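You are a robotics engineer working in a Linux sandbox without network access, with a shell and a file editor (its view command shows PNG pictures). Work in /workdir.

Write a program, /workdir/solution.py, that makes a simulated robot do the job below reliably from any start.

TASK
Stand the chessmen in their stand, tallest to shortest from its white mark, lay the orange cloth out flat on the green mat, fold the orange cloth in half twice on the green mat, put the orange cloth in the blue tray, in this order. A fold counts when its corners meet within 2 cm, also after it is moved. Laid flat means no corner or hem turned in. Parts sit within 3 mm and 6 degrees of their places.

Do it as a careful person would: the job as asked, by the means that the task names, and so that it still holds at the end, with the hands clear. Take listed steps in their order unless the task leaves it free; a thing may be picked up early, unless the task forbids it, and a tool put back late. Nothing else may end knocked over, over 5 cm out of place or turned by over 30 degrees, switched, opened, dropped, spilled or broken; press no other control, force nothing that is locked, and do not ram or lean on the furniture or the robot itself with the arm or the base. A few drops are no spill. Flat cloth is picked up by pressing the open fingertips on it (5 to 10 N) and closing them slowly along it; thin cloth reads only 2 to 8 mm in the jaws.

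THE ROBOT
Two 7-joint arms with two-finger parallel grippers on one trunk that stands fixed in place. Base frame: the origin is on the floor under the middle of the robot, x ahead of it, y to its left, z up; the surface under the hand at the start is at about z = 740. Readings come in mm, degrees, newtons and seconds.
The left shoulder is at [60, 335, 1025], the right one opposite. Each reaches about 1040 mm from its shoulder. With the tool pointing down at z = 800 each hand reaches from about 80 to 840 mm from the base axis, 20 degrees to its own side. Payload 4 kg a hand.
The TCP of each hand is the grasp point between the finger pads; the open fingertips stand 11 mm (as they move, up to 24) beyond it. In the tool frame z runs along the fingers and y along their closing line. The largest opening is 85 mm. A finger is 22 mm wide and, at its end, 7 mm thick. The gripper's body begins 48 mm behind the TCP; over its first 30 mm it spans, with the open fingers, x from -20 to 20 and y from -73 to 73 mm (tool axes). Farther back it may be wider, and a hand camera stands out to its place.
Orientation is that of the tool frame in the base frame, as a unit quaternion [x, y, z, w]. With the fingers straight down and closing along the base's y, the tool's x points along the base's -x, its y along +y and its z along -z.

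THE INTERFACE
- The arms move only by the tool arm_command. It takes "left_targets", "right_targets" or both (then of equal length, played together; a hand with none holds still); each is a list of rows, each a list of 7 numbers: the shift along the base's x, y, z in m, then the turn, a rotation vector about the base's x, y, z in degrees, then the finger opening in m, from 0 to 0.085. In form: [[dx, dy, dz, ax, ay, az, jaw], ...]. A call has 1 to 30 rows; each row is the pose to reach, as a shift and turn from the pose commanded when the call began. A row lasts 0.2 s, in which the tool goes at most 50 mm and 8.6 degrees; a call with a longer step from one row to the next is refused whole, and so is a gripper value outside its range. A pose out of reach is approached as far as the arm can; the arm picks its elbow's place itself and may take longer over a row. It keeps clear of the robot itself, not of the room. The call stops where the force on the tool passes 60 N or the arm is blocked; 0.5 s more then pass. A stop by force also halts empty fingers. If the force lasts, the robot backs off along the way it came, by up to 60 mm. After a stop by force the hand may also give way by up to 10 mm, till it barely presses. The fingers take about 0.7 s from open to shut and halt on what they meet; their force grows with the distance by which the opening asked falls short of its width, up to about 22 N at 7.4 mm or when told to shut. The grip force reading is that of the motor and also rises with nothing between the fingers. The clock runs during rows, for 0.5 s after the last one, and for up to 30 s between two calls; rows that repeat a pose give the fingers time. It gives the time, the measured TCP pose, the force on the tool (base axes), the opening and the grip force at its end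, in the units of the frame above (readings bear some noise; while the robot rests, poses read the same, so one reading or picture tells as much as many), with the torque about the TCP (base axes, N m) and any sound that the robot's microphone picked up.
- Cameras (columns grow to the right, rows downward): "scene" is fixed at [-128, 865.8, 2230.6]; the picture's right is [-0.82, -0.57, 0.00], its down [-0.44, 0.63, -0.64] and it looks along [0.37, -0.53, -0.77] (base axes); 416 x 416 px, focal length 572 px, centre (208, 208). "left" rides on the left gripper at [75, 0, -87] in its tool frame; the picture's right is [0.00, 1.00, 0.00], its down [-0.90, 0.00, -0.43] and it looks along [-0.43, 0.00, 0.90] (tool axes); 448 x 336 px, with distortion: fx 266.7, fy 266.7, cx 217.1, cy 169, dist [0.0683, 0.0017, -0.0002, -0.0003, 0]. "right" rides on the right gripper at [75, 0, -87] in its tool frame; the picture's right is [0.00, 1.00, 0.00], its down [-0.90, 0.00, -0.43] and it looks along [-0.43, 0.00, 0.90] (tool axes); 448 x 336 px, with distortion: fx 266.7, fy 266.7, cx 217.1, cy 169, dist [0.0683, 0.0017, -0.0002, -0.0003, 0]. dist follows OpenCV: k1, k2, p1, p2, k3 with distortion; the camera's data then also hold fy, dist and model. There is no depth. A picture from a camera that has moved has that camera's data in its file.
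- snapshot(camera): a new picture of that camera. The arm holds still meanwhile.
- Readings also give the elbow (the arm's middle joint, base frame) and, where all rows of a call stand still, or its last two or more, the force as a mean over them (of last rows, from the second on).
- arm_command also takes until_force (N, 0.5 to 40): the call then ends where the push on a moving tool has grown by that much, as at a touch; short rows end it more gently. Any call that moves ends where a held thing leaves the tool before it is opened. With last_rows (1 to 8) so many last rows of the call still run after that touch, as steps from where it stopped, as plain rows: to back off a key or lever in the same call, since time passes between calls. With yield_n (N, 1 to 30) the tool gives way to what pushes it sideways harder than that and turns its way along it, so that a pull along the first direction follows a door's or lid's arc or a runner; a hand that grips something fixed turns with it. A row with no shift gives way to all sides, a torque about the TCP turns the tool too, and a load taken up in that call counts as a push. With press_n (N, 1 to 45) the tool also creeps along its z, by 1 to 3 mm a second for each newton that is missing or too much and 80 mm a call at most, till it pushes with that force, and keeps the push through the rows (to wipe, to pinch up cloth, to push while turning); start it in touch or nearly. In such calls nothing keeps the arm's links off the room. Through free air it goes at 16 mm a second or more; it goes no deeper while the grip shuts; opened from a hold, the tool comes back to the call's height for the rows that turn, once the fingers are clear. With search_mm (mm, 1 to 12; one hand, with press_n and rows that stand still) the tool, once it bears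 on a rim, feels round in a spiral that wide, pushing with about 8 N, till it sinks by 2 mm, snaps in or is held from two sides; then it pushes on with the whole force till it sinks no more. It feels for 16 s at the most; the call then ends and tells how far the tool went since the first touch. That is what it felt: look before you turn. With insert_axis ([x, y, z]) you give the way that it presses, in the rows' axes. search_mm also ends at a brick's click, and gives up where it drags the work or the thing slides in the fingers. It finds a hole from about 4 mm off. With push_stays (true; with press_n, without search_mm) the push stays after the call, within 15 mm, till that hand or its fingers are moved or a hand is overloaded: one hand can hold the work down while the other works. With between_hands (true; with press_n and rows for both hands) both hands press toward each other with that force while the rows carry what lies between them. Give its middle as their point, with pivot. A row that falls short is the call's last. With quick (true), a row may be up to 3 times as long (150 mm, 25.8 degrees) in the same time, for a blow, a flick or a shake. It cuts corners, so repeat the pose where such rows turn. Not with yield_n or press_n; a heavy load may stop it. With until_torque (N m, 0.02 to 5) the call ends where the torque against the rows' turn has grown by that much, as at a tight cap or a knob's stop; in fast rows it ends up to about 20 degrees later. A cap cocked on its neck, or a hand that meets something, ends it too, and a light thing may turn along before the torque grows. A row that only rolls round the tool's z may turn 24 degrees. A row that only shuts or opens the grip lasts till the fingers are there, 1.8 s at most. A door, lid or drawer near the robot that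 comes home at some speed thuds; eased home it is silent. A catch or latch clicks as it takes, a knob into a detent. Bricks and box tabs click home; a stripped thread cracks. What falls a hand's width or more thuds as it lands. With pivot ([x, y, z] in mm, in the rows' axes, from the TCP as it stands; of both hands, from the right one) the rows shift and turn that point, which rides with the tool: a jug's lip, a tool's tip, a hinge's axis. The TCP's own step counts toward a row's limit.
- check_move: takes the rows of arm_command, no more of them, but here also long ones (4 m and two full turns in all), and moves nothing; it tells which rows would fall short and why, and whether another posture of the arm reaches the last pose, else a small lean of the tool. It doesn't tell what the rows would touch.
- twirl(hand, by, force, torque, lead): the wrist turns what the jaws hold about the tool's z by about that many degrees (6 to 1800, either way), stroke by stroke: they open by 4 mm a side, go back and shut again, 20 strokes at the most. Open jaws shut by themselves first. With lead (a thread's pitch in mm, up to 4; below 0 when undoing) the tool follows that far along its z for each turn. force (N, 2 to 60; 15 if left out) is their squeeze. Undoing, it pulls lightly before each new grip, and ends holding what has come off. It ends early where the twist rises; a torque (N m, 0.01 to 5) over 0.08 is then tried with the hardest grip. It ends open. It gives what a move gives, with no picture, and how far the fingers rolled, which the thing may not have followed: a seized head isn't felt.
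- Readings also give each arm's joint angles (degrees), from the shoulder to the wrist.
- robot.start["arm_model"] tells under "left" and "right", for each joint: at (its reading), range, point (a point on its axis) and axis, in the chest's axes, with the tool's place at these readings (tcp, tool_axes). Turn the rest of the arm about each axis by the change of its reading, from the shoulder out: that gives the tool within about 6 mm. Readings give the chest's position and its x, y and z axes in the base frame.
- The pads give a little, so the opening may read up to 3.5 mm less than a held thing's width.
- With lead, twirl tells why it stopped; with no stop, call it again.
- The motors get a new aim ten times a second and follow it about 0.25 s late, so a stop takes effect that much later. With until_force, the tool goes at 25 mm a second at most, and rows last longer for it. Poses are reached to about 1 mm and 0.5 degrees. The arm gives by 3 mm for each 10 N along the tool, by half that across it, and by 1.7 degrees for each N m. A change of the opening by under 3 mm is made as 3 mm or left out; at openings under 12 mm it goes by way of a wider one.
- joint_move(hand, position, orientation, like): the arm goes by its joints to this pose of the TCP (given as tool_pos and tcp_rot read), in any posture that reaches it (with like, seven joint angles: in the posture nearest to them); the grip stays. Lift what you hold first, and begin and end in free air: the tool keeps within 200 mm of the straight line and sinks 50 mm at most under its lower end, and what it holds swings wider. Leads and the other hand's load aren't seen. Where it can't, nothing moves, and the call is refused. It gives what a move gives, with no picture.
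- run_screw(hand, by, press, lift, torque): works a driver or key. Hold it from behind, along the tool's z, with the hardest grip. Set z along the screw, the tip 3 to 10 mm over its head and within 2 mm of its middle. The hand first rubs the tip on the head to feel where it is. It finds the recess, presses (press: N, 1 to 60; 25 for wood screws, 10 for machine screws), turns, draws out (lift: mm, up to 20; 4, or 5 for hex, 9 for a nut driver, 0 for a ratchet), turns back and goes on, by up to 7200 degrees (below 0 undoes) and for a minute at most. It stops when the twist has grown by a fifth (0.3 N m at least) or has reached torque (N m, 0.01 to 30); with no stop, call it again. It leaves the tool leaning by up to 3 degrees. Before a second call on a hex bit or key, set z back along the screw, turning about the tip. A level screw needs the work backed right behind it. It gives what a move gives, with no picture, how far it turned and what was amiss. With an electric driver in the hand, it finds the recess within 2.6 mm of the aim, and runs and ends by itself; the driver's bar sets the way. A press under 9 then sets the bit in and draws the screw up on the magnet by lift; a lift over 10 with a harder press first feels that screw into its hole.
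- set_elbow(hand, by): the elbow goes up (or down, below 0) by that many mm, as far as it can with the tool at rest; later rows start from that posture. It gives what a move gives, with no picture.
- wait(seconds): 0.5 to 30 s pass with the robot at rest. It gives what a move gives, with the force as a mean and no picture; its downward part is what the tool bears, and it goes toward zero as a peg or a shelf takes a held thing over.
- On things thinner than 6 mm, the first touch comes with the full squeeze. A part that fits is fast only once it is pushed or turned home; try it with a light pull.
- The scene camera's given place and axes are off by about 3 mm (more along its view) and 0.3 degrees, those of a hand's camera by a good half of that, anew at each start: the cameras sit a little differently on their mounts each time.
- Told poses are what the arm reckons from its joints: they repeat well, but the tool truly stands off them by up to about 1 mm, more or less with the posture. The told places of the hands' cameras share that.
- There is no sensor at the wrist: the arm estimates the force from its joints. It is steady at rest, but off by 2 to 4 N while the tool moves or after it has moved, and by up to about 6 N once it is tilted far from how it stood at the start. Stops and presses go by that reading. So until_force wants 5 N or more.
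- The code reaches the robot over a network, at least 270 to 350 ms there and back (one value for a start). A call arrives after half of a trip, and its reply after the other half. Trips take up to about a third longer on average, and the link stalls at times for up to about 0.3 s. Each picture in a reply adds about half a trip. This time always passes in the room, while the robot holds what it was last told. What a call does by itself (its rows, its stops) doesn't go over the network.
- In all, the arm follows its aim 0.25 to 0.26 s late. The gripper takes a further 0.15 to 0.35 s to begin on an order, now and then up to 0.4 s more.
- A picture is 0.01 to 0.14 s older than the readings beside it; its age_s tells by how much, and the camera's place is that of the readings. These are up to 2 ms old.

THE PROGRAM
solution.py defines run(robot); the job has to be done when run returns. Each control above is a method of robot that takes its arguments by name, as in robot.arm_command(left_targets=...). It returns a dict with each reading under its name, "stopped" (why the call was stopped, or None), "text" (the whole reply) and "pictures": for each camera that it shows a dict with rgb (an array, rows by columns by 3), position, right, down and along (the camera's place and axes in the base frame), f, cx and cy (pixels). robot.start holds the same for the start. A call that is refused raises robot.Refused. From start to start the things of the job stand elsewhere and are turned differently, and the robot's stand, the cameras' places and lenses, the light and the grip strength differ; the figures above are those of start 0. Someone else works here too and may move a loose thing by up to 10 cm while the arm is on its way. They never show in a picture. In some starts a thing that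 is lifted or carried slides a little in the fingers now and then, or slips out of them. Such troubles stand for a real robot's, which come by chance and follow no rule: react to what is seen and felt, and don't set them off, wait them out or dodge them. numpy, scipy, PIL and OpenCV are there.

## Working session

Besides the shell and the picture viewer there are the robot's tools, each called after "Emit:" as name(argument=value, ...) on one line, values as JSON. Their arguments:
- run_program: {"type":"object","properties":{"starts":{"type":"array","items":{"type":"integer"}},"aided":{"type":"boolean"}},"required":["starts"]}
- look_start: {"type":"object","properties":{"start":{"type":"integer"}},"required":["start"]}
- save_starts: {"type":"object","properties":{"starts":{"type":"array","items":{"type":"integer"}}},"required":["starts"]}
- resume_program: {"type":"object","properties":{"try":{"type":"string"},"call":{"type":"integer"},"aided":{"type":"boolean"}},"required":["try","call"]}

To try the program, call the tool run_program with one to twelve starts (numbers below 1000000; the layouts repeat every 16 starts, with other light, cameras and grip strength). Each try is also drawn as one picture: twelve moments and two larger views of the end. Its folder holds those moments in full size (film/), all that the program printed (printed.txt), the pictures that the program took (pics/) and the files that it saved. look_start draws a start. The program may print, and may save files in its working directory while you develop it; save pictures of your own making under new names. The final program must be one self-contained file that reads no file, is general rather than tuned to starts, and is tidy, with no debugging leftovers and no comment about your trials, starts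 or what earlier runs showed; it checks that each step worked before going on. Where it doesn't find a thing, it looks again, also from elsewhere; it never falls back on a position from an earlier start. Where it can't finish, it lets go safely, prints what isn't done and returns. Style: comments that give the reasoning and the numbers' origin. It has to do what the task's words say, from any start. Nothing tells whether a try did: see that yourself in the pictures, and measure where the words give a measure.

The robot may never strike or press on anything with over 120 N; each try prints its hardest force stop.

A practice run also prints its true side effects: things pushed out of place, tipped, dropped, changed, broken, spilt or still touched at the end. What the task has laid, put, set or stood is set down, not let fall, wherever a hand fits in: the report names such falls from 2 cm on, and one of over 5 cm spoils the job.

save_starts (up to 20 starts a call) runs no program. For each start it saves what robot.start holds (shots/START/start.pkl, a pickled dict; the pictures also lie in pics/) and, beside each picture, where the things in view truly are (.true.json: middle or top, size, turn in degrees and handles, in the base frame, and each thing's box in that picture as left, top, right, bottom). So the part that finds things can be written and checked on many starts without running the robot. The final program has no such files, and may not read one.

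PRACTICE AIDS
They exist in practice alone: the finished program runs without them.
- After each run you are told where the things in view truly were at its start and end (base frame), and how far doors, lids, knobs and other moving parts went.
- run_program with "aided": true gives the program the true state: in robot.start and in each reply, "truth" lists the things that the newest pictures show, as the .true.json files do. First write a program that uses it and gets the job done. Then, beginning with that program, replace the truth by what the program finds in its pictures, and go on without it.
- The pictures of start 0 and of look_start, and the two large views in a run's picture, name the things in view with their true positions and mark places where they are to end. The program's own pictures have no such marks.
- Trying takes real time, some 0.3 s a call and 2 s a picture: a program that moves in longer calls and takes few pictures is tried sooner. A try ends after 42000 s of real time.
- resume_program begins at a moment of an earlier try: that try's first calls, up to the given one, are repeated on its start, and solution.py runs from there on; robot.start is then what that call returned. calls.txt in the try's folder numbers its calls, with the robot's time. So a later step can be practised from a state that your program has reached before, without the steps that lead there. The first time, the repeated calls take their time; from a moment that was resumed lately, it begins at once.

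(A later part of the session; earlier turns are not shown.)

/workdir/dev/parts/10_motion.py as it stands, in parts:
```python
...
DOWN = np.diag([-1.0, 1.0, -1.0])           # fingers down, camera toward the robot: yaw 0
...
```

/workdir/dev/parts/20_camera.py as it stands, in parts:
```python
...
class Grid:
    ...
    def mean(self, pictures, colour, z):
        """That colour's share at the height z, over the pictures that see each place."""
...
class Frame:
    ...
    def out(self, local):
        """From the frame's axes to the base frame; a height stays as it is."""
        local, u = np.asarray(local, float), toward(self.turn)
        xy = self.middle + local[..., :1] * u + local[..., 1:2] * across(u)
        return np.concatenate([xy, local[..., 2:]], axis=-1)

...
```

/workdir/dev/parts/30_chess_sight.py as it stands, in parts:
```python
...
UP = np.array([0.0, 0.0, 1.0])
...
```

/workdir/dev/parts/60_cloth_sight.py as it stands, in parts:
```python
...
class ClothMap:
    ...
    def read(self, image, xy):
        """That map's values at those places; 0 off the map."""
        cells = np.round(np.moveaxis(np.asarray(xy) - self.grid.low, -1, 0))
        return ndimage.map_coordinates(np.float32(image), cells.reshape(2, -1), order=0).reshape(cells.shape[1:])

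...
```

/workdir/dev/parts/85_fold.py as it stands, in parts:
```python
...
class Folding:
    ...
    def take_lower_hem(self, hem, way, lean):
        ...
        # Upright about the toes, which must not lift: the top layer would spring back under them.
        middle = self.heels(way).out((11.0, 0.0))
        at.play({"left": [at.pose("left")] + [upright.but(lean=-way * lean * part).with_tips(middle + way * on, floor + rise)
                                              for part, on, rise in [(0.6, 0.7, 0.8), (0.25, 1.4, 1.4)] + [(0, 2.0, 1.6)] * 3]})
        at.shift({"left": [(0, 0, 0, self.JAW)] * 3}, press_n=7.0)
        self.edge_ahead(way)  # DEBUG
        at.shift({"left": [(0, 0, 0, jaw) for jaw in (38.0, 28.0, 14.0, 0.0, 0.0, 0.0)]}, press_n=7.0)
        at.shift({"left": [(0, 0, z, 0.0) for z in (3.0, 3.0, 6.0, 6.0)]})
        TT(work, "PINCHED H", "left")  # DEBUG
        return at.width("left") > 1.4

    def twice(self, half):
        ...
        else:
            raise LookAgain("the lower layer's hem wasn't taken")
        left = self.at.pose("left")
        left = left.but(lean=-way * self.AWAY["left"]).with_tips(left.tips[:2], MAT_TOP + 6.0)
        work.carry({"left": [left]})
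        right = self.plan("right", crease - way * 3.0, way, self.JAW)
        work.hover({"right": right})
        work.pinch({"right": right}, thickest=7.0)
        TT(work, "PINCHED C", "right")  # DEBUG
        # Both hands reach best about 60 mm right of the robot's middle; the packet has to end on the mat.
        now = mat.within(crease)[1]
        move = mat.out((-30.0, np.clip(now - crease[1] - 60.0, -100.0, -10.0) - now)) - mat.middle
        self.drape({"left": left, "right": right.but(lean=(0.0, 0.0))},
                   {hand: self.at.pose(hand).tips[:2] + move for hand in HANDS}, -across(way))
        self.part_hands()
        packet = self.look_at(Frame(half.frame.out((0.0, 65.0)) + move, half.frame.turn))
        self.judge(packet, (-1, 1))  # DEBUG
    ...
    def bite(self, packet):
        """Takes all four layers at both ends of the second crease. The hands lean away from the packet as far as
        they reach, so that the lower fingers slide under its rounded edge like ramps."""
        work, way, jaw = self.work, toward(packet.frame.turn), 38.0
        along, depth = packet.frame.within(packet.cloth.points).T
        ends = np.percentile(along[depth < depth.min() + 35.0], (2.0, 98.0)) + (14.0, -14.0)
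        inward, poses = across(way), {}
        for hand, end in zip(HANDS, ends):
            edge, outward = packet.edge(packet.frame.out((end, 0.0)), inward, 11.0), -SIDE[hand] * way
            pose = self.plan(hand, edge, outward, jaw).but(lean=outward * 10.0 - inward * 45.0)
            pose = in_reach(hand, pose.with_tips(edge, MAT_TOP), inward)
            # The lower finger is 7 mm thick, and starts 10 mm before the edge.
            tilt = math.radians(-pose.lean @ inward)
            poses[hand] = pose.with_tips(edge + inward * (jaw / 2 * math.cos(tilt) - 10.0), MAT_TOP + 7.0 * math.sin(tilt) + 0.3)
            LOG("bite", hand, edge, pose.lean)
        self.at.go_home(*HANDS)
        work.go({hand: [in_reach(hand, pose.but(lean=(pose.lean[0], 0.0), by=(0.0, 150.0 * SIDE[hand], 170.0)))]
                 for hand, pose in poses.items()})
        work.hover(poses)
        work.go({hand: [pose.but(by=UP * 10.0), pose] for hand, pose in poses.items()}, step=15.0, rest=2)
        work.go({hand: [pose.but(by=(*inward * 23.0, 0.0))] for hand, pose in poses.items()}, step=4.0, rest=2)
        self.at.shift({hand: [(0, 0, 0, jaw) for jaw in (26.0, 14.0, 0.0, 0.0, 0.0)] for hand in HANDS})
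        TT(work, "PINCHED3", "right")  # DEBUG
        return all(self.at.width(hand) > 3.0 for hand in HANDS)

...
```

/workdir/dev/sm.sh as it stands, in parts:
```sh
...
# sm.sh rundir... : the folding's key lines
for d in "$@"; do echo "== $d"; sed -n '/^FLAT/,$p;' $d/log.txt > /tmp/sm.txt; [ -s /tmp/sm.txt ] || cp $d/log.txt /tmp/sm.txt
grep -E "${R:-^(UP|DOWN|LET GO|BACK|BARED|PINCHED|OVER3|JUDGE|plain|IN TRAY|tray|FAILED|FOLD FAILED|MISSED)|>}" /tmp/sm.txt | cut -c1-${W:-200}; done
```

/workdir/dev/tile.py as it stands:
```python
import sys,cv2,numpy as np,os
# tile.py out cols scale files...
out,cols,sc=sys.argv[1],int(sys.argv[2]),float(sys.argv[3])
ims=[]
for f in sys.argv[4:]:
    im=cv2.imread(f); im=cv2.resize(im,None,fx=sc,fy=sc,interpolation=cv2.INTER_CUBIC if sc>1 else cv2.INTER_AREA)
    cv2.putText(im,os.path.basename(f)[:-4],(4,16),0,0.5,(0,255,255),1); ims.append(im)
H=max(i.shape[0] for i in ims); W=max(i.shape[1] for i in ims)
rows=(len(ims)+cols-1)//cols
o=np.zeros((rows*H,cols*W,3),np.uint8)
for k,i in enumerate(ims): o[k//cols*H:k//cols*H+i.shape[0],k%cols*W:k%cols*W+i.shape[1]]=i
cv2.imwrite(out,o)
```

Emit:
run_program(starts=[97,111,109,102,106,99,105,96,110,98,103,107], aided=true)

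```text
start 97: the program ran to its end; ended at 811 s after 404 calls; force stops 0; side effects: none; picture: runs/112_start97/film.png
truly, at the start (base frame, mm): walnut display stand middle [588.0, 250.0, 750.0], turned -93.0 degrees; brass king middle [432.0, 146.0, 780.0], turned -103.0 degrees; brass queen middle [446.0, 99.0, 775.0], turned 20.0 degrees; brass bishop middle [511.0, 252.0, 770.0], turned 147.0 degrees; brass rook middle [691.0, 120.0, 765.0], turned 0.0 degrees; brass pawn middle [395.0, 243.0, 761.0], turned -156.0 degrees; brass pawn middle [639.0, 93.0, 761.0], turned 7.0 degrees; orange cloth middle [746.0, -413.0, 760.0], its own corners [[632.0, -375.0, 763.0], [663.0, -449.0, 753.0], [861.0, -411.0, 741.0], [727.0, -330.0, 754.0]], 29% lying open; green mat top [562.0, -130.0, 744.0], turned 90.0 degrees; blue tray top [492.0, -479.0, 744.0], turned 97.0 degrees; blue tray middle [492.0, -479.0, 752.0], turned -83.0 degrees
truly, at the end (base frame, mm): walnut display stand middle [588.0, 250.0, 750.0], turned -93.0 degrees; brass king middle [594.0, 356.0, 792.0], turned -94.0 degrees; brass queen middle [592.0, 313.0, 787.0], turned 24.0 degrees; brass bishop middle [590.0, 271.0, 782.0], turned 151.0 degrees; brass rook middle [588.0, 229.0, 777.0], turned 7.0 degrees; brass pawn middle [585.0, 188.0, 773.0], turned -151.0 degrees; brass pawn middle [583.0, 146.0, 773.0], turned 18.0 degrees; orange cloth middle [484.0, -489.0, 748.0], its own corners [[395.0, -445.0, 746.0], [400.0, -452.0, 745.0], [399.0, -439.0, 749.0], [399.0, -441.0, 747.0]], 27% lying open; green mat top [562.0, -130.0, 744.0], turned 90.0 degrees; blue tray top [492.0, -479.0, 744.0], turned 97.0 degrees; blue tray middle [492.0, -479.0,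 752.0], turned -83.0 degrees
truly, parts that move: brown carton right top flap turns from 90 (shut) to 0 (open) degrees: -0 at the start, -0 to -0 on the way, -0 at the end
chess 278.8
flat 601.5
DONE 807.7

start 111: the program ran to its end; ended at 1252 s after 694 calls; force stops 0; side effects: polishing cloth is still touched; picture: runs/112_start111/film.png
truly, at the start (base frame, mm): walnut display stand middle [581.0, 255.0, 750.0], turned -86.0 degrees; brass king middle [513.0, 174.0, 780.0], turned -118.0 degrees; brass queen middle [508.0, 242.0, 775.0], turned 51.0 degrees; brass bishop middle [392.0, 238.0, 770.0], turned 110.0 degrees; brass rook middle [653.0, 248.0, 765.0], turned -158.0 degrees; brass pawn middle [641.0, 90.0, 761.0], turned 85.0 degrees; brass pawn middle [410.0, 285.0, 761.0], turned 20.0 degrees; orange cloth middle [749.0, -473.0, 758.0], its own corners [[706.0, -395.0, 745.0], [662.0, -476.0, 758.0], [847.0, -508.0, 741.0], [745.0, -390.0, 753.0]], 28% lying open; green mat top [562.0, -130.0, 744.0], turned 90.0 degrees; blue tray top [511.0, -456.0, 744.0], turned 79.0 degrees; blue tray middle [511.0, -456.0, 752.0], turned -101.0 degrees; chessmen leaflet middle [836.0, 170.0, 873.0], turned -90.0 degrees
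truly, at the end (base frame, mm): walnut display stand middle [581.0, 255.0, 750.0], turned -86.0 degrees; brass king middle [513.0, 174.0, 780.0], turned -118.0 degrees; brass queen middle [508.0, 242.0, 775.0], turned 51.0 degrees; brass bishop middle [392.0, 238.0, 770.0], turned 110.0 degrees; brass rook middle [653.0, 248.0, 765.0], turned -158.0 degrees; brass pawn middle [641.0, 90.0, 761.0], turned 85.0 degrees; brass pawn middle [410.0, 285.0, 761.0], turned 20.0 degrees; orange cloth middle [404.0, -396.0, 845.0], its own corners [[367.0, -484.0, 767.0], [404.0, -429.0, 1029.0], [370.0, -442.0, 771.0], [495.0, -264.0, 745.0]], 26% lying open; green mat top [562.0, -130.0, 744.0], turned 90.0 degrees; blue tray top [511.0, -456.0, 744.0], turned 79.0 degrees; blue tray middle [511.0, -456.0, 752.0], turned -101.0 degrees; red tape gun middle [458.0, 647.0, 769.0], turned 5.0 degrees
the chessmen aren't all in their stand
time

start 109: the program ran to its end; ended at 764 s after 364 calls; force stops 0; side effects: none; picture: runs/112_start109/film.png
truly, at the start (base frame, mm): walnut display stand middle [526.0, 282.0, 750.0], turned -90.0 degrees; brass king middle [452.0, 253.0, 780.0], turned -95.0 degrees; brass queen middle [369.0, 173.0, 775.0], turned -166.0 degrees; brass bishop middle [319.0, 184.0, 770.0], turned 99.0 degrees; brass rook middle [377.0, 296.0, 765.0], turned 82.0 degrees; brass pawn middle [384.0, 125.0, 761.0], turned -10.0 degrees; orange cloth middle [657.0, -364.0, 759.0], its own corners [[540.0, -345.0, 741.0], [588.0, -419.0, 755.0], [703.0, -331.0, 770.0], [669.0, -264.0, 748.0]], 26% lying open; green mat top [462.0, -80.0, 744.0], turned 90.0 degrees; blue tray top [425.0, -435.0, 744.0], turned 82.0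 degrees; chessmen leaflet middle [736.0, 220.0, 873.0], turned -90.0 degrees; blue tray middle [425.0, -435.0, 752.0], turned -98.0 degrees
truly, at the end (base frame, mm): walnut display stand middle [526.0, 282.0, 750.0], turned -90.0 degrees; brass king middle [525.0, 386.0, 792.0], turned -86.0 degrees; brass queen middle [525.0, 345.0, 787.0], turned -157.0 degrees; brass bishop middle [525.0, 303.0, 782.0], turned 105.0 degrees; brass rook middle [526.0, 261.0, 777.0], turned 90.0 degrees; orange cloth middle [389.0, -31.0, 750.0], its own corners [[312.0, 24.0, 745.0], [320.0, 25.0, 745.0], [329.0, 65.0, 745.0], [311.0, 15.0, 745.0]], 29% lying open; green mat top [462.0, -80.0, 744.0], turned 90.0 degrees; blue tray top [426.0, -436.0, 744.0], turned 82.0 degrees; blue tray middle [426.0, -436.0, 752.0], turned -98.0 degrees; red tape gun middle [358.0, 697.0, 769.0], turned 5.0 degrees
chess 228.4
flat 566.9
the second fold isn't neat 754.3

start 102: the program ran to its end; ended at 742 s after 345 calls; force stops 0; side effects: none; picture: runs/112_start102/film.png
truly, at the start (base frame, mm): walnut display stand middle [638.0, 326.0, 750.0], turned -91.0 degrees; brass king middle [523.0, 223.0, 780.0], turned -88.0 degrees; brass queen middle [444.0, 397.0, 775.0], turned 146.0 degrees; brass bishop middle [723.0, 190.0, 770.0], turned -25.0 degrees; brass rook middle [546.0, 325.0, 765.0], turned 95.0 degrees; brass pawn middle [461.0, 261.0, 761.0], turned 45.0 degrees; brass pawn middle [699.0, 392.0, 761.0], turned -19.0 degrees; orange cloth middle [808.0, -362.0, 758.0], its own corners [[738.0, -312.0, 744.0], [715.0, -395.0, 756.0], [905.0, -367.0, 742.0], [885.0, -251.0, 741.0]], 34% lying open; green mat top [612.0, -30.0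, 744.0], turned 90.0 degrees; blue tray top [559.0, -392.0, 744.0], turned 71.0 degrees; blue tray middle [559.0, -392.0, 752.0], turned -109.0 degrees; chessmen leaflet middle [886.0, 270.0, 873.0], turned -90.0 degrees
truly, at the end (base frame, mm): walnut display stand middle [638.0, 327.0, 750.0], turned -91.0 degrees; brass king middle [641.0, 432.0, 792.0], turned -80.0 degrees; brass queen middle [640.0, 390.0, 787.0], turned 152.0 degrees; brass bishop middle [639.0, 348.0, 782.0], turned -17.0 degrees; brass rook middle [638.0, 306.0, 777.0], turned 103.0 degrees; brass pawn middle [637.0, 264.0, 773.0], turned 54.0 degrees; brass pawn middle [636.0, 222.0, 773.0], turned -65.0 degrees; orange cloth middle [554.0, -388.0, 748.0], its own corners [[505.0, -304.0, 750.0], [510.0, -304.0, 749.0], [502.0, -306.0, 746.0], [500.0, -310.0, 745.0]], 27% lying open; blue tray top [559.0, -392.0, 744.0], turned 71.0 degrees; blue tray middle [559.0, -392.0, 752.0], turned -109.0 degrees
chess 235.0
flat 522.5
DONE 737.5

start 106: the program ran to its end; ended at 843 s after 411 calls; force stops 0; side effects: none; picture: runs/112_start106/film.png
truly, at the start (base frame, mm): walnut display stand middle [637.0, 287.0, 750.0], turned -81.0 degrees; brass king middle [475.0, 137.0, 780.0], turned -68.0 degrees; brass queen middle [476.0, 380.0, 775.0], turned 122.0 degrees; brass bishop middle [550.0, 230.0, 770.0], turned -24.0 degrees; brass rook middle [550.0, 143.0, 765.0], turned 138.0 degrees; brass pawn middle [481.0, 196.0, 761.0], turned 138.0 degrees; brass pawn middle [460.0, 331.0, 761.0], turned -12.0 degrees; orange cloth middle [835.0, -335.0, 758.0], its own corners [[755.0, -291.0, 749.0], [752.0, -386.0, 751.0], [935.0, -331.0,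 741.0], [875.0, -206.0, 741.0]], 35% lying open; green mat top [612.0, -80.0, 744.0], turned 90.0 degrees; blue tray top [556.0, -390.0, 744.0], turned 85.0 degrees; blue tray middle [556.0, -390.0, 752.0], turned -95.0 degrees; chessmen leaflet middle [886.0, 220.0, 873.0], turned -90.0 degrees
truly, at the end (base frame, mm): walnut display stand middle [637.0, 288.0, 750.0], turned -81.0 degrees; brass king middle [621.0, 392.0, 792.0], turned -51.0 degrees; brass queen middle [628.0, 350.0, 787.0], turned 143.0 degrees; brass bishop middle [634.0, 309.0, 782.0], turned 17.0 degrees; brass rook middle [641.0, 267.0, 777.0], turned 157.0 degrees; brass pawn middle [647.0, 226.0, 773.0], turned 155.0 degrees; brass pawn middle [653.0, 184.0, 773.0], turned 151.0 degrees; orange cloth middle [550.0, -386.0, 748.0], its own corners [[479.0, -318.0, 746.0], [486.0, -314.0, 747.0], [480.0, -319.0, 750.0], [479.0, -324.0, 745.0]], 27% lying open; green mat top [612.0, -80.0, 744.0], turned 90.0 degrees; blue tray top [556.0, -390.0, 744.0], turned 85.0 degrees; blue tray middle [556.0, -390.0, 752.0], turned -95.0 degrees; red tape gun middle [509.0, 697.0, 769.0], turned 5.0 degrees
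chess 395.2
flat 628.0
DONE 839.5

start 99: the program ran to its end; ended at 749 s after 357 calls; force stops 0; side effects: none; picture: runs/112_start99/film.png
truly, at the start (base frame, mm): walnut display stand middle [556.0, 436.0, 750.0], turned 88.0 degrees; brass king middle [423.0, 389.0, 780.0], turned -68.0 degrees; brass queen middle [491.0, 298.0, 775.0], turned -144.0 degrees; brass bishop middle [433.0, 323.0, 770.0], turned 145.0 degrees; brass rook middle [494.0, 459.0, 765.0], turned 119.0 degrees; brass pawn middle [385.0, 316.0, 761.0], turned -42.0 degrees; brass pawn middle [375.0, 395.0, 761.0], turned 166.0 degrees; orange cloth middle [663.0, -273.0, 756.0], its own corners [[614.0, -178.0, 756.0], [564.0, -277.0, 741.0], [772.0, -310.0, 741.0], [747.0, -177.0, 741.0]], 38% lying open; green mat top [462.0, 70.0, 744.0], turned 90.0 degrees; blue tray top [413.0, -266.0, 744.0], turned 76.0 degrees; blue tray middle [413.0, -266.0, 752.0], turned -104.0 degrees; chessmen leaflet middle [736.0, 370.0, 873.0], turned -90.0 degrees
truly, at the end (base frame, mm): walnut display stand middle [556.0, 436.0, 750.0], turned 88.0 degrees; brass king middle [553.0, 331.0, 792.0], turned -62.0 degrees; brass queen middle [554.0, 373.0, 787.0], turned -140.0 degrees; brass bishop middle [555.0, 415.0, 782.0], turned 151.0 degrees; brass rook middle [557.0, 456.0, 777.0], turned 127.0 degrees; brass pawn middle [560.0, 541.0, 773.0], turned -32.0 degrees; brass pawn middle [559.0, 499.0, 773.0], turned 178.0 degrees; orange cloth middle [415.0, -254.0, 748.0], its own corners [[362.0, -172.0, 746.0], [358.0, -177.0, 745.0], [371.0, -168.0, 749.0], [369.0, -166.0, 747.0]], 27% lying open; green mat top [462.0, 70.0, 744.0], turned 90.0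 degrees; blue tray top [413.0, -266.0, 744.0], turned 76.0 degrees; blue tray middle [413.0, -266.0, 752.0], turned -104.0 degrees; chessmen leaflet middle [736.0, 370.0, 873.0], turned -90.0 degrees
chess 216.0
flat 536.9
DONE 744.5

start 105: the program ran to its end; ended at 735 s after 336 calls; force stops 0; side effects: none; picture: runs/112_start105/film.png
truly, at the start (base frame, mm): walnut display stand middle [566.0, 415.0, 750.0], turned -94.0 degrees; brass king middle [338.0, 311.0, 780.0], turned -101.0 degrees; brass queen middle [385.0, 500.0, 775.0], turned 99.0 degrees; brass bishop middle [388.0, 269.0, 770.0], turned -130.0 degrees; brass rook middle [436.0, 280.0, 765.0], turned 137.0 degrees; brass pawn middle [430.0, 342.0, 761.0], turned -76.0 degrees; brass pawn middle [488.0, 267.0, 761.0], turned -26.0 degrees; orange cloth middle [706.0, -273.0, 758.0], its own corners [[673.0, -188.0, 741.0], [610.0, -253.0, 754.0], [790.0, -327.0, 741.0], [776.0, -209.0, 745.0]], 29% lying open; green mat top [512.0, 70.0, 744.0], turned 90.0 degrees; blue tray top [437.0, -259.0, 744.0], turned 95.0 degrees; blue tray middle [437.0, -259.0, 752.0], turned -85.0 degrees; chessmen leaflet middle [786.0, 370.0, 873.0], turned -90.0 degrees
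truly, at the end (base frame, mm): walnut display stand middle [566.0, 415.0, 750.0], turned -94.0 degrees; brass king middle [574.0, 520.0, 792.0], turned -96.0 degrees; brass queen middle [571.0, 478.0, 787.0], turned 105.0 degrees; brass bishop middle [568.0, 436.0, 782.0], turned -124.0 degrees; brass rook middle [565.0, 394.0, 777.0], turned 141.0 degrees; brass pawn middle [562.0, 352.0, 773.0], turned -69.0 degrees; orange cloth middle [466.0, 64.0, 748.0], its own corners [[387.0, -70.0, 745.0], [403.0, -81.0, 745.0], [403.0, 215.0, 745.0], [388.0, 182.0, 752.0]], 49% lying open; blue tray top [437.0, -259.0, 744.0], turned 95.0 degrees; blue tray middle [437.0, -259.0, 752.0], turned -85.0 degrees
chess 279.6
flat 553.1
the fingers took no cloth 711.1

start 96: the program ran to its end; ended at 650 s after 319 calls; force stops 0; side effects: none; picture: runs/112_start96/film.png
truly, at the start (base frame, mm): walnut display stand middle [554.0, 265.0, 750.0], turned -87.0 degrees; brass king middle [433.0, 175.0, 780.0], turned -81.0 degrees; brass queen middle [381.0, 147.0, 775.0], turned 129.0 degrees; brass bishop middle [622.0, 199.0, 770.0], turned -60.0 degrees; brass rook middle [492.0, 254.0, 765.0], turned 3.0 degrees; brass pawn middle [489.0, 160.0, 761.0], turned -56.0 degrees; brass pawn middle [449.0, 334.0, 761.0], turned 17.0 degrees; orange cloth middle [748.0, -396.0, 759.0], its own corners [[668.0, -360.0, 741.0], [669.0, -449.0, 754.0], [839.0, -385.0, 751.0], [753.0, -307.0, 746.0]], 31% lying open; green mat top [512.0, -80.0, 744.0], turned 90.0 degrees; blue tray top [483.0, -405.0, 744.0], turned 93.0 degrees; blue tray middle [483.0, -405.0, 752.0], turned -87.0 degrees; chessmen leaflet middle [786.0, 220.0, 873.0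], turned -90.0 degrees
truly, at the end (base frame, mm): walnut display stand middle [554.0, 266.0, 750.0], turned -87.0 degrees; brass king middle [548.0, 371.0, 792.0], turned -69.0 degrees; brass queen middle [551.0, 328.0, 787.0], turned 139.0 degrees; brass bishop middle [553.0, 287.0, 782.0], turned -47.0 degrees; brass rook middle [556.0, 245.0, 777.0], turned 13.0 degrees; brass pawn middle [557.0, 203.0, 773.0], turned -44.0 degrees; brass pawn middle [559.0, 161.0, 773.0], turned 28.0 degrees; orange cloth middle [475.0, -403.0, 748.0], its own corners [[394.0, -353.0, 745.0], [394.0, -346.0, 746.0], [395.0, -349.0, 748.0], [394.0, -360.0, 745.0]], 27% lying open; blue tray top [483.0, -405.0, 744.0], turned 93.0 degrees; blue tray middle [483.0, -405.0, 752.0], turned -87.0 degrees; red tape gun middle [408.0, 697.0, 769.0], turned 5.0 degrees
chess 217.5
flat 447.6
DONE 646.5

start 110: the program ran to its end; ended at 775 s after 377 calls; force stops 0; side effects: none; picture: runs/112_start110/film.png
truly, at the start (base frame, mm): walnut display stand middle [583.0, 457.0, 750.0], turned 78.0 degrees; brass king middle [429.0, 284.0, 780.0], turned -89.0 degrees; brass queen middle [639.0, 286.0, 775.0], turned 62.0 degrees; brass bishop middle [485.0, 311.0, 770.0], turned -155.0 degrees; brass rook middle [464.0, 428.0, 765.0], turned -13.0 degrees; brass pawn middle [605.0, 216.0, 761.0], turned -40.0 degrees; brass pawn middle [437.0, 513.0, 761.0], turned 89.0 degrees; orange cloth middle [818.0, -307.0, 757.0], its own corners [[725.0, -247.0, 741.0], [720.0, -333.0, 758.0], [920.0, -340.0, 741.0], [826.0, -214.0, 744.0]], 32% lying open; green mat top [562.0, 20.0, 744.0], turned 90.0 degrees; blue tray top [508.0, -329.0, 744.0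], turned 73.0 degrees; chessmen leaflet middle [836.0, 320.0, 873.0], turned -90.0 degrees; blue tray middle [508.0, -329.0, 752.0], turned -107.0 degrees
truly, at the end (base frame, mm): walnut display stand middle [584.0, 457.0, 750.0], turned 78.0 degrees; brass king middle [563.0, 354.0, 792.0], turned -89.0 degrees; brass queen middle [571.0, 396.0, 787.0], turned 58.0 degrees; brass bishop middle [580.0, 436.0, 782.0], turned -157.0 degrees; brass rook middle [588.0, 477.0, 777.0], turned -17.0 degrees; brass pawn middle [597.0, 519.0, 773.0], turned -39.0 degrees; brass pawn middle [606.0, 560.0, 773.0], turned 86.0 degrees; orange cloth middle [490.0, -1.0, 748.0], its own corners [[415.0, 56.0, 745.0], [423.0, 69.0, 748.0], [423.0, 71.0, 746.0], [418.0, 63.0, 745.0]], 26% lying open; green mat top [562.0, 20.0, 744.0], turned 90.0 degrees; blue tray top [508.0, -329.0, 744.0], turned 73.0 degrees; blue tray middle [508.0, -329.0, 752.0], turned -107.0 degrees
chess 254.5
flat 579.3
the packet isn't in the fingers 751.2

start 98: the program ran to its end; ended at 751 s after 357 calls; force stops 0; side effects: none; picture: runs/112_start98/film.png
truly, at the start (base frame, mm): walnut display stand middle [564.0, 392.0, 750.0], turned -107.0 degrees; brass king middle [429.0, 331.0, 780.0], turned -112.0 degrees; brass queen middle [379.0, 227.0, 775.0], turned -27.0 degrees; brass bishop middle [470.0, 264.0, 770.0], turned 26.0 degrees; brass rook middle [381.0, 335.0, 765.0], turned -32.0 degrees; brass pawn middle [333.0, 231.0, 761.0], turned 56.0 degrees; brass pawn middle [425.0, 479.0, 761.0], turned -101.0 degrees; orange cloth middle [726.0, -320.0, 758.0], its own corners [[649.0, -271.0, 743.0], [640.0, -360.0, 753.0], [825.0, -323.0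, 743.0], [736.0, -219.0, 743.0]], 32% lying open; green mat top [512.0, 20.0, 744.0], turned 90.0 degrees; blue tray top [431.0, -339.0, 744.0], turned 94.0 degrees; chessmen leaflet middle [786.0, 320.0, 873.0], turned -90.0 degrees; blue tray middle [431.0, -339.0, 752.0], turned -86.0 degrees
truly, at the end (base frame, mm): walnut display stand middle [563.0, 392.0, 750.0], turned -107.0 degrees; brass king middle [594.0, 493.0, 792.0], turned -128.0 degrees; brass queen middle [582.0, 453.0, 787.0], turned -30.0 degrees; brass bishop middle [570.0, 412.0, 782.0], turned 14.0 degrees; brass rook middle [558.0, 372.0, 777.0], turned -43.0 degrees; brass pawn middle [545.0, 332.0, 773.0], turned 46.0 degrees; brass pawn middle [533.0, 292.0, 773.0], turned -108.0 degrees; orange cloth middle [429.0, -333.0, 748.0], its own corners [[349.0, -274.0, 746.0], [355.0, -267.0, 747.0], [355.0, -266.0, 748.0], [350.0, -284.0, 745.0]], 27% lying open; green mat top [512.0, 20.0, 744.0], turned 90.0 degrees; blue tray top [431.0, -339.0, 744.0], turned 94.0 degrees; blue tray middle [431.0, -339.0, 752.0], turned -86.0 degrees
truly, parts that move: brown carton right top flap turns from 90 (shut) to 0 (open) degrees: -0 at the start, -0 to -0 on the way, -0 at the end
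chess 305.0
flat 536.5
DONE 746.7

start 103: the program ran to its end; ended at 981 s after 447 calls; force stops 0; side effects: none; picture: runs/112_start103/film.png
truly, at the start (base frame, mm): walnut display stand middle [632.0, 274.0, 750.0], turned 83.0 degrees; brass king middle [460.0, 176.0, 780.0], turned -68.0 degrees; brass queen middle [510.0, 408.0, 775.0], turned -110.0 degrees; brass bishop middle [389.0, 122.0, 770.0], turned -43.0 degrees; brass rook middle [338.0, 299.0, 765.0], turned 0.0 degrees; brass pawn middle [520.0, 131.0, 761.0], turned -164.0 degrees; brass pawn middle [480.0, 282.0, 761.0], turned 21.0 degrees; orange cloth middle [754.0, -445.0, 756.0], its own corners [[665.0, -385.0, 741.0], [659.0, -484.0, 741.0], [867.0, -455.0, 741.0], [746.0, -358.0, 742.0]], 35% lying open; green mat top [512.0, -80.0, 744.0], turned 90.0 degrees; blue tray top [448.0, -380.0, 744.0], turned 88.0 degrees; blue tray middle [448.0, -380.0, 752.0], turned -92.0 degrees; chessmen leaflet middle [786.0, 220.0, 873.0], turned -90.0 degrees
truly, at the end (base frame, mm): walnut display stand middle [632.0, 274.0, 750.0], turned 83.0 degrees; brass king middle [620.0, 170.0, 792.0], turned -67.0 degrees; brass queen middle [624.0, 212.0, 787.0], turned -107.0 degrees; brass bishop middle [630.0, 253.0, 782.0], turned -34.0 degrees; brass rook middle [635.0, 296.0, 777.0], turned 4.0 degrees; brass pawn middle [641.0, 337.0, 773.0], turned -158.0 degrees; brass pawn middle [646.0, 379.0, 773.0], turned 23.0 degrees; orange cloth middle [434.0, -37.0, 750.0], its own corners [[359.0, 30.0, 745.0], [368.0, 28.0, 745.0], [362.0, 13.0, 745.0], [352.0, 10.0, 753.0]], 27% lying open; green mat top [512.0, -80.0, 744.0], turned 90.0 degrees; blue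 tray top [448.0, -380.0, 744.0], turned 88.0 degrees; blue tray middle [448.0, -380.0, 752.0], turned -92.0 degrees; red tape gun middle [408.0, 697.0, 769.0], turned 5.0 degrees
chess 257.8
flat 792.7
the packet isn't in the fingers 958.9

start 107: the program ran to its end; ended at 984 s after 459 calls; force stops 0; side effects: none; picture: runs/112_start107/film.png
truly, at the start (base frame, mm): walnut display stand middle [603.0, 321.0, 750.0], turned -92.0 degrees; brass king middle [528.0, 257.0, 780.0], turned -113.0 degrees; brass queen middle [675.0, 309.0, 775.0], turned 61.0 degrees; brass bishop middle [497.0, 357.0, 770.0], turned 107.0 degrees; brass rook middle [509.0, 404.0, 765.0], turned -150.0 degrees; brass pawn middle [488.0, 209.0, 761.0], turned 68.0 degrees; brass pawn middle [432.0, 379.0, 761.0], turned 122.0 degrees; orange cloth middle [775.0, -300.0, 757.0], its own corners [[711.0, -237.0, 744.0], [679.0, -324.0, 754.0], [867.0, -311.0, 741.0], [822.0, -199.0, 742.0]], 32% lying open; green mat top [562.0, -30.0, 744.0], turned 90.0 degrees; blue tray top [511.0, -360.0, 744.0], turned 94.0 degrees; blue tray middle [511.0, -360.0, 752.0], turned -86.0 degrees; chessmen leaflet middle [836.0, 270.0, 873.0], turned -90.0 degrees
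truly, at the end (base frame, mm): walnut display stand middle [603.0, 321.0, 750.0], turned -92.0 degrees; brass king middle [608.0, 426.0, 792.0], turned -104.0 degrees; brass queen middle [606.0, 384.0, 787.0], turned 69.0 degrees; brass bishop middle [604.0, 342.0, 782.0], turned 116.0 degrees; brass rook middle [603.0, 300.0, 777.0], turned 17.0 degrees; brass pawn middle [601.0, 258.0, 773.0], turned 84.0 degrees; brass pawn middle [599.0, 216.0, 773.0], turned 133.0 degrees; orange cloth middle [490.0, -1.0, 748.0], its own corners [[428.0, 65.0, 746.0], [414.0, 71.0, 745.0], [411.0, 68.0, 745.0], [429.0, 53.0, 745.0]], 28% lying open; blue tray top [511.0, -360.0, 744.0], turned 94.0 degrees; blue tray middle [511.0, -360.0, 752.0], turned -86.0 degrees; red tape gun middle [459.0, 747.0, 769.0], turned 5.0 degrees
chess 456.3
flat 782.8
the packet isn't in the fingers 962.3
```

```bash
cd /workdir && cat > dev/sm.py <<'EOF'
import sys,re
# sm.py rundirs : the folding's key lines, short
for d in sys.argv[1:]:
    L=open(d+'/log.txt').read().split('\n'); out=[]
    k=[i for i,l in enumerate(L) if l.startswith(('FLAT','HALF'))]
    if not k: print('==',d[5:],'never flat'); continue
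    for l in L[k[0]:]:
        m=re.match(r'(UP|DOWN3|DOWN|LET GO3|LET GO|PINCHED H|PINCHED C|PINCHED3|STAGE3) c(\d+) (\S+) (\S+) (.*)',l)
        if m:
            t=m.group(1); r=m.group(5); mx=re.search(r'top (\S+) max (\S+) pairs ([\d.]+)(.*)\]$',r)
            if t in('UP','DOWN','DOWN3','STAGE3') or not mx: continue
            if t=='PINCHED H': out.append('H w%s'%m.group(3)[:3])
            elif t=='PINCHED C': out.append('C w%s'%m.group(4)[:3])
            elif t=='PINCHED3': out.append('B w%s/%s'%(m.group(3)[:3],m.group(4)[:3]))
            elif float(mx.group(2))>200:
                import numpy as np
                P=np.array(re.findall(r'-?\d+',r[:r.index(' top')]),float).reshape(4,3); P=P[np.argsort(P[:,1])]; o=[]
                for a in (P[:2],P[2:]): a=a[np.argsort(a[:,2])]; o.append('%d,%d'%tuple(a[1,:2]-a[0,:2]))
                out.append('F1 '+' '.join(o))
            else:
                import numpy as np
                P=np.array(re.findall(r'-?\d+',r[:r.index(' top')]),float).reshape(4,3); P=P[np.argsort(P[:,2])]
                out.append('\n     %s %.0f '%('F2' if t=='LET GO' else 'TRAY',float(mx.group(2)))+' '.join('%d,%d,%d'%tuple(p-[*P[0,:2],745]) for p in P))
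        elif l.startswith('GAPS'): out.append('g%.0f'%(sum(map(float,re.findall(r'-?[\d.]+',l)[:4]))/4))
        elif l.startswith('bite'): out.append('t'+re.findall(r'-?[\d.]+',l)[-1].split('.')[0])
        elif l.startswith('plain'): out.append(l[6:].replace('.00',''))
        elif re.match(r'(lies on|REFUSED|IN TRAY|FOLD FAILED|FAILED|MISSED|SYM)',l) or (l.startswith('    >') and k): out.append(l[:90])
        elif l.startswith('FLAT'): out.append('\n   ')
    print('==',d[5:],' | '.join(out))
EOF
python3 dev/sm.py runs/112_*
```

```text
== 112_start102 
    | F1 0,4 -3,3 | [148. 299.] 0.98 0 | g30 | g14 | g14 | H w2.8 | C w4.3 | 
     F2 16 0,0,0 -1,4,1 9,13,3 8,13,5 | [156.9 154.8] 0.94 0 | t-34 | t-44 | B w6.8/4.0 | 
     TRAY 12 0,0,0 2,4,1 10,6,4 5,6,5 | IN TRAY [-82.4 -82.7] [73.7 79.6] 5.05 | lies on 0.94 | [154. 153.3] 0.95 0
== 112_start103 
    | F1 1,-4 -3,-5 | [147. 299.7] 0.99 0 | g26 | g14 | g14 | H w2.4 | C w1.8 | 
     F2 24 0,0,0 -4,-24,0 3,-10,1 -7,-20,7 | [153.4 162.5] 0.94 0 | t-33 | t-44 | B w5.2/2.1 | FOLD FAILED the packet isn't in the fingers
== 112_start105 
    | F1 1,-4 -2,-5 | [148.5 297.2] 0.98 0 | g25 | g12 | g11 | H w1.5 | MISSED [right] | MISSED [right] | MISSED [right] | FOLD FAILED the fingers took no cloth
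== 112_start106 
    | F1 -1,2 -1,0 | [147.6 293.4] 0.99 0 | g25 | g14 | g13 | H w2.7 | C w3.9 | 
     F2 17 0,0,0 0,4,1 10,14,1 9,14,5 | [154.3 152.2] 0.96 0 | t-30 | t-44 | B w7.4/3.9 | 
     TRAY 12 0,0,0 0,6,1 7,10,2 1,5,5 | IN TRAY [-81.6 -81.4] [74.1 80.1] 5.00 | lies on 0.99 | [151. 152.] 0.97 0
== 112_start107 
    | F1 2,9 0,1 | [147.1 300.7] 0.99 0 | g28 | g13 | g14 | H w3.2 | C w1.9 | 
     F2 24 0,0,0 -5,-4,0 15,-17,0 14,-6,1 | [163.8 160.4] 0.90 0 | t-36 | t-44 | B w6.4/2.9 | FOLD FAILED the packet isn't in the fingers
== 112_start109 
    | F1 5,7 -1,4 | [146.8 299.4] 0.98 0 | g24 | g12 | g12 | H w0.9 | MISSED hem | [151.3 294. ] 0.92 0 | g28 | g15 | g12 | H w2.7 | C w2.1 | 
     F2 53 0,0,0 8,1,0 17,41,0 -1,-9,0 | [154.3 178.2] 0.88 0 | FOLD FAILED the second fold isn't neat
== 112_start110 
    | F1 -1,0 1,0 | [147. 295.] 0.99 0 | g24 | g15 | g13 | H w2.0 | C w2.9 | 
     F2 17 0,0,0 3,7,0 7,15,1 8,12,3 | [151.3 154.9] 0.96 0 | t-38 | t-44 | B w6.7/2.9 | FOLD FAILED the packet isn't in the fingers
== 112_start111 never flat
== 112_start96 
    | F1 -2,-4 1,-5 | [148. 296.] 0.98 0 | g28 | g14 | g14 | H w2.0 | C w4.4 | 
     F2 12 0,0,0 0,3,1 5,11,1 5,4,4 | [151. 157.] 0.95 0 | t-36 | t-44 | B w4.8/3.6 | 
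     TRAY 14 0,0,0 0,-7,0 0,7,1 1,4,3 | IN TRAY [-84.4 -84.9] [77.8 84.1] 7.64 | lies on 0.97 | [148.1 153.7] 0.97 0
== 112_start97 
    | F1 -1,5 0,3 | [147. 296.] 0.99 0 | g28 | g16 | g15 | H w2.8 | C w4.8 | 
     F2 17 0,0,0 -1,8,1 7,15,2 7,14,3 | [153. 153.] 0.96 0 | t-27 | t-45 | B w6.0/4.4 | 
     TRAY 13 0,0,0 -5,7,1 -1,11,2 -1,13,4 | IN TRAY [-90.2 -97.9] [74.8 72.8] 9.31 | lies on 1.00 | [149.5 153.2] 0.95 0
== 112_start98 
    | F1 0,0 1,1 | [147.6 299.5] 0.99 0 | g24 | g13 | g12 | H w2.3 | C w2.9 | 
     F2 19 0,0,0 0,9,1 9,16,2 11,16,4 | [156. 154.4] 0.95 0 | t-40 | t-45 | B w5.2/4.4 | 
     TRAY 19 0,0,0 -1,10,1 5,17,2 5,18,3 | IN TRAY [-77.8 -73.6] [76.2 81.3] 0.99 | lies on 1.00 | [154. 153.7] 0.95 0
== 112_start99 
    | F1 1,-4 1,-4 | [149.5 295.9] 0.97 0 | g27 | g14 | g14 | H w2.6 | C w3.3 | 
     F2 21 0,0,0 8,16,0 1,8,1 15,15,4 | [156.5 153.2] 0.95 0 | t-42 | t-44 | B w6.3/4.3 | 
     TRAY 16 0,0,0 4,5,1 11,11,2 13,9,4 | IN TRAY [-74.7 -65.7] [78.9 85.7] -1.48 | lies on 0.97 | [153.3 150.8] 0.95 0
```

```bash
cd /workdir && head -30 runs/112_start111/log.txt | cut -c1-220
```

```text
mat [[560.5 -129.5] 0.00] leaflet [[744. 164.] 2.00]
 stand 0.27 [78.4 129.1]
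 guess [366. 42. 740.] king [363. 39.5 740. ] share 0.98 tilt 0.00 [0. -54.6 -420.5 -297.4 -632.6]
 guess [620. 204. 740.] king [634.5 209.1 740. ] share 0.99 tilt 0.00 [0. -166. -836.8 -611.9 -1266.2]
 guess [622. 178. 740.] king [635.9 172.8 740. ] share 0.99 tilt 0.00 [0. -149.5 -844.4 -588.5 -1281.8]
row brass t58 [559.9 194.7 859.5] w85.2 [[king [363. 39.5 780. ] 0.00] None None None None None] | [[[581. 255. 750.] -86.00] [[513. 174. 780.] 0] [[508. 242. 775.] 0] [[392. 238. 770.] 0] [[653. 248. 765.] 0] [[641. 90.
hover king t62 [363.7 39.2 870.6] w31.6 [377.5 58.3 780. ] 0.88 77.72 193.32 | [[[581. 255. 750.] -86.00] [[513. 174. 780.] 0]]
LOOK AGAIN the king isn't where it was brass t62 [363.7 39.2 870.6] w31.6 | [[[581. 255. 750.] -86.00] [[513. 174. 780.] 0] [[508. 242. 775.] 0] [[392. 238. 770.] 0] [[653. 248. 765.] 0] [[641. 90. 761.] 0] [[410. 285. 7
 stand 0.27 [76.1 129.3]
 guess [366. -146. 740.] pawn [355. -151.7 740. ] share 0.64 tilt 0.00 [-766.1 -9.2 -697.2 -151. 0. ]
 guess [366. 34. 740.] king [361.1 44.9 740. ] share 0.97 tilt 0.00 [0. -255.7 -2026.1 -1098. -2276.4]
 guess [366. -30. 740.] pawn [354.2 -28. 740. ] share 0.55 tilt 0.00 [-2295.4 -1583.8 -707.2 -666.4 0. ]
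 guess [366. 4. 740.] pawn [354.5 -0.4 740. ] share 0.54 tilt 0.00 [-1760.7 -1680. -749.7 -585.5 0. ]
 guess [366. -62. 740.] pawn [355.7 -67.4 740. ] share 0.61 tilt 0.00 [-2543.8 -2375.7 -755.2 -676.8 0. ]
 guess [366. -92. 740.] pawn [355.6 -106.7 740. ] share 0.62 tilt 0.00 [-2344.6 -2252.5 -804. -719.3 0. ]
 guess [744. -26. 740.] king [766.8 -28.4 740. ] share 0.91 tilt 0.00 [0. -130.5 -756.1 -562.2 -1226.3]
 guess [746. -60. 740.] king [755.4 -79.9 740. ] share 0.56 tilt 0.00 [0. -68.4 -373.2 -289.2 -24.9]
 guess [746. -110. 740.] king [756.2 -108.8 740. ] share 0.81 tilt 0.00 [0. -3.4 -488.7 -249.8 -1060.1]
row brass t119 [306.5 25.9 858.7] w85.2 [[king [361.1 44.9 780. ] 0.00] [queen [757.6 -110.8 774.5] 0.00] None None None None] | [[[581. 255. 750.] -86.00] [[513. 174. 780.] 0] [[508. 242. 775.] 0] [[392. 238. 770.] 0] [
hover king t126 [361.7 45.1 870.9] w31.6 [366.9 41.1 780. ] 0.97 78.06 192.61 | [[[581. 255. 750.] -86.00] [[513. 174. 780.] 0]]
closed none t130 [366.5 41.7 805.6] w0.0 | [[[581. 255. 750.] -86.00]]
LOOK AGAIN no chessman is in the fingers brass t130 [366.5 41.7 805.6] w0.0 | [[[581. 255. 750.] -86.00] [[513. 174. 780.] 0] [[508. 242. 775.] 0] [[392. 238. 770.] 0] [[653. 248. 765.] 0] [[641. 90. 761.] 0] [[410. 285.
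 stand 0.31 [78.1 129.2]
 guess [362. -236. 740.] pawn [353.5 -228.6 740. ] share 0.49 tilt 0.00 [-1406.6 -1277.6 -668.1 -445.1 0. ]
 guess [364. -206. 740.] pawn [353.2 -204.4 740. ] share 0.49 tilt 0.00 [-1355.1 -1319.4 -1035.1 -914.5 0. ]
 guess [364. 4. 740.] pawn [354.8 -13.2 740. ] share 0.52 tilt 0.00 [-1724.8 -1606.7 -679.2 -622.7 0. ]
 guess [364. -60. 740.] pawn [353.7 -55.3 740. ] share 0.54 tilt 0.00 [-1474.3 -1351.6 -460.1 -478.7 0. ]
 guess [364. -182. 740.] pawn [353.6 -179.4 740. ] share 0.50 tilt 0.00 [-2066.4 -1972.3 -963.3 -929.3 0. ]
 guess [364. 28. 740.] king [359.9 41.9 740. ] share 0.93 tilt 0.00 [0. -148.3 -719.8 -2136.2 -994.8]
 guess [364. -88. 740.] pawn [355.1 -89.5 740. ] share 0.53 tilt 0.00 [-2283.4 -2092.5 -746.1 -697. 0. ]
```

```bash
cd /workdir && d=runs/112_start111; python3 dev/tile.py dev/v.png 4 0.75 $(ls $d/pics/*.png | head -12)
```

```text
(no output)
```

View /workdir/dev/v.png

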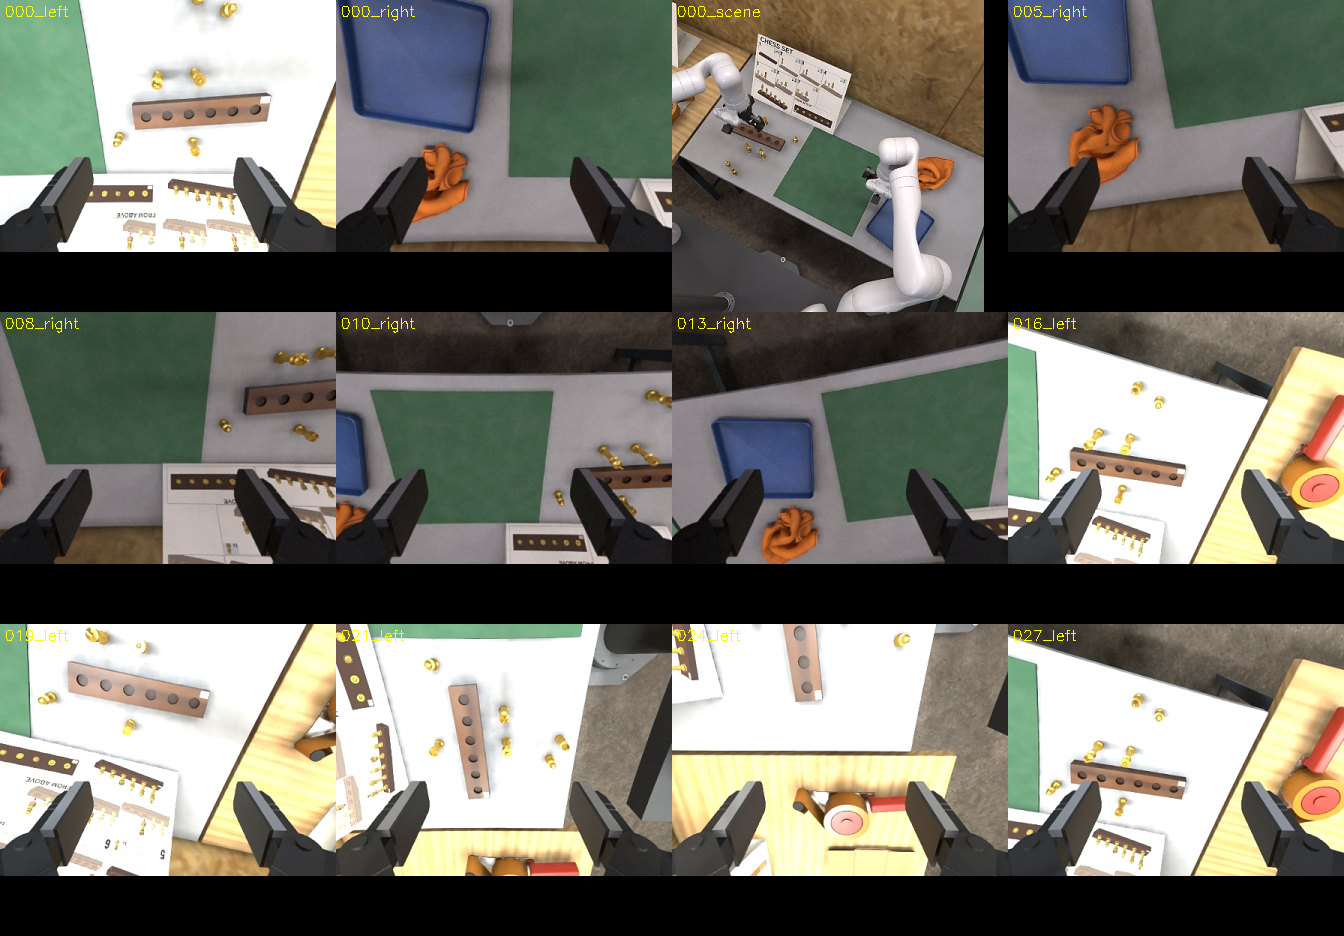

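```bash
cd /workdir && ls shots | tr '\n' ' '; python3 - <<'EOF'
import glob,cv2,numpy as np,re
seen={}
for f in sorted(glob.glob('/workdir/runs/*/pics/000_left.png')+glob.glob('/workdir/shots/*/pics/000_left.png')):
    s=int(re.search(r'(?:start|shots/)(\d+)',f).group(1))
    if s in seen: continue
    o=[]
    for h in ('left','right'):
        a=cv2.imread(f.replace('left',h))[:200,:,::-1].reshape(-1,3).astype(float)
        g=a[(a.min(1)>35)&(a.max(1)<1.35*a.min(1))]
        o.append(np.percentile(g,60,axis=0) if len(g)>100 else np.zeros(3))
    seen[s]=o
print(len(seen))
for k in (0,1):
    v=sorted(seen,key=lambda s:seen[s][k].mean())
    print([(s,tuple(seen[s][k].astype(int).tolist())) for s in v[:5]+v[-8:]])
EOF
```

```text
0 1 10 11 12 13 14 15 17 19 2 3 4 5 6 7 8 9 72
[(3, (85, 88, 93)), (37, (94, 90, 84)), (83, (100, 92, 86)), (35, (92, 94, 98)), (18, (97, 97, 96)), (71, (136, 134, 140)), (25, (141, 141, 136)), (96, (152, 143, 134)), (67, (149, 144, 142)), (23, (153, 147, 140)), (1, (161, 155, 143)), (15, (167, 168, 173)), (111, (255, 255, 255))]
[(8, (88, 87, 86)), (99, (97, 90, 88)), (70, (99, 98, 100)), (102, (103, 102, 104)), (22, (110, 103, 99)), (7, (145, 143, 139)), (57, (150, 144, 134)), (66, (146, 142, 140)), (45, (155, 145, 136)), (71, (142, 146, 158)), (25, (156, 153, 147)), (107, (165, 161, 152)), (23, (180, 176, 172))]
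```

Emit:
save_starts(starts=[200,201,202,203,204,205,206,207,208,209,210,211,212,213,214,215,223,239,255,271])

```text
shots/200: start.pkl, pics/000_scene.true.json, pics/000_right.true.json, pics/000_left.true.json
shots/201: start.pkl, pics/000_scene.true.json, pics/000_right.true.json, pics/000_left.true.json
shots/202: start.pkl, pics/000_scene.true.json, pics/000_right.true.json, pics/000_left.true.json
shots/203: start.pkl, pics/000_scene.true.json, pics/000_right.true.json, pics/000_left.true.json
shots/204: start.pkl, pics/000_scene.true.json, pics/000_right.true.json, pics/000_left.true.json
shots/205: start.pkl, pics/000_scene.true.json, pics/000_right.true.json, pics/000_left.true.json
shots/206: start.pkl, pics/000_scene.true.json, pics/000_right.true.json, pics/000_left.true.json
shots/207: start.pkl, pics/000_scene.true.json, pics/000_right.true.json, pics/000_left.true.json
shots/208: start.pkl, pics/000_scene.true.json, pics/000_right.true.json, pics/000_left.true.json
shots/209: start.pkl, pics/000_scene.true.json, pics/000_right.true.json, pics/000_left.true.json
shots/210: start.pkl, pics/000_scene.true.json, pics/000_right.true.json, pics/000_left.true.json
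shots/211: start.pkl, pics/000_scene.true.json, pics/000_right.true.json, pics/000_left.true.json
shots/212: start.pkl, pics/000_scene.true.json, pics/000_right.true.json, pics/000_left.true.json
shots/213: start.pkl, pics/000_scene.true.json, pics/000_right.true.json, pics/000_left.true.json
shots/214: start.pkl, pics/000_scene.true.json, pics/000_right.true.json, pics/000_left.true.json
shots/215: start.pkl, pics/000_scene.true.json, pics/000_right.true.json, pics/000_left.true.json
shots/223: start.pkl, pics/000_scene.true.json, pics/000_right.true.json, pics/000_left.true.json
shots/239: start.pkl, pics/000_scene.true.json, pics/000_right.true.json, pics/000_left.true.json
shots/255: start.pkl, pics/000_scene.true.json, pics/000_right.true.json, pics/000_left.true.json
shots/271: start.pkl, pics/000_scene.true.json, pics/000_right.true.json, pics/000_left.true.json
```

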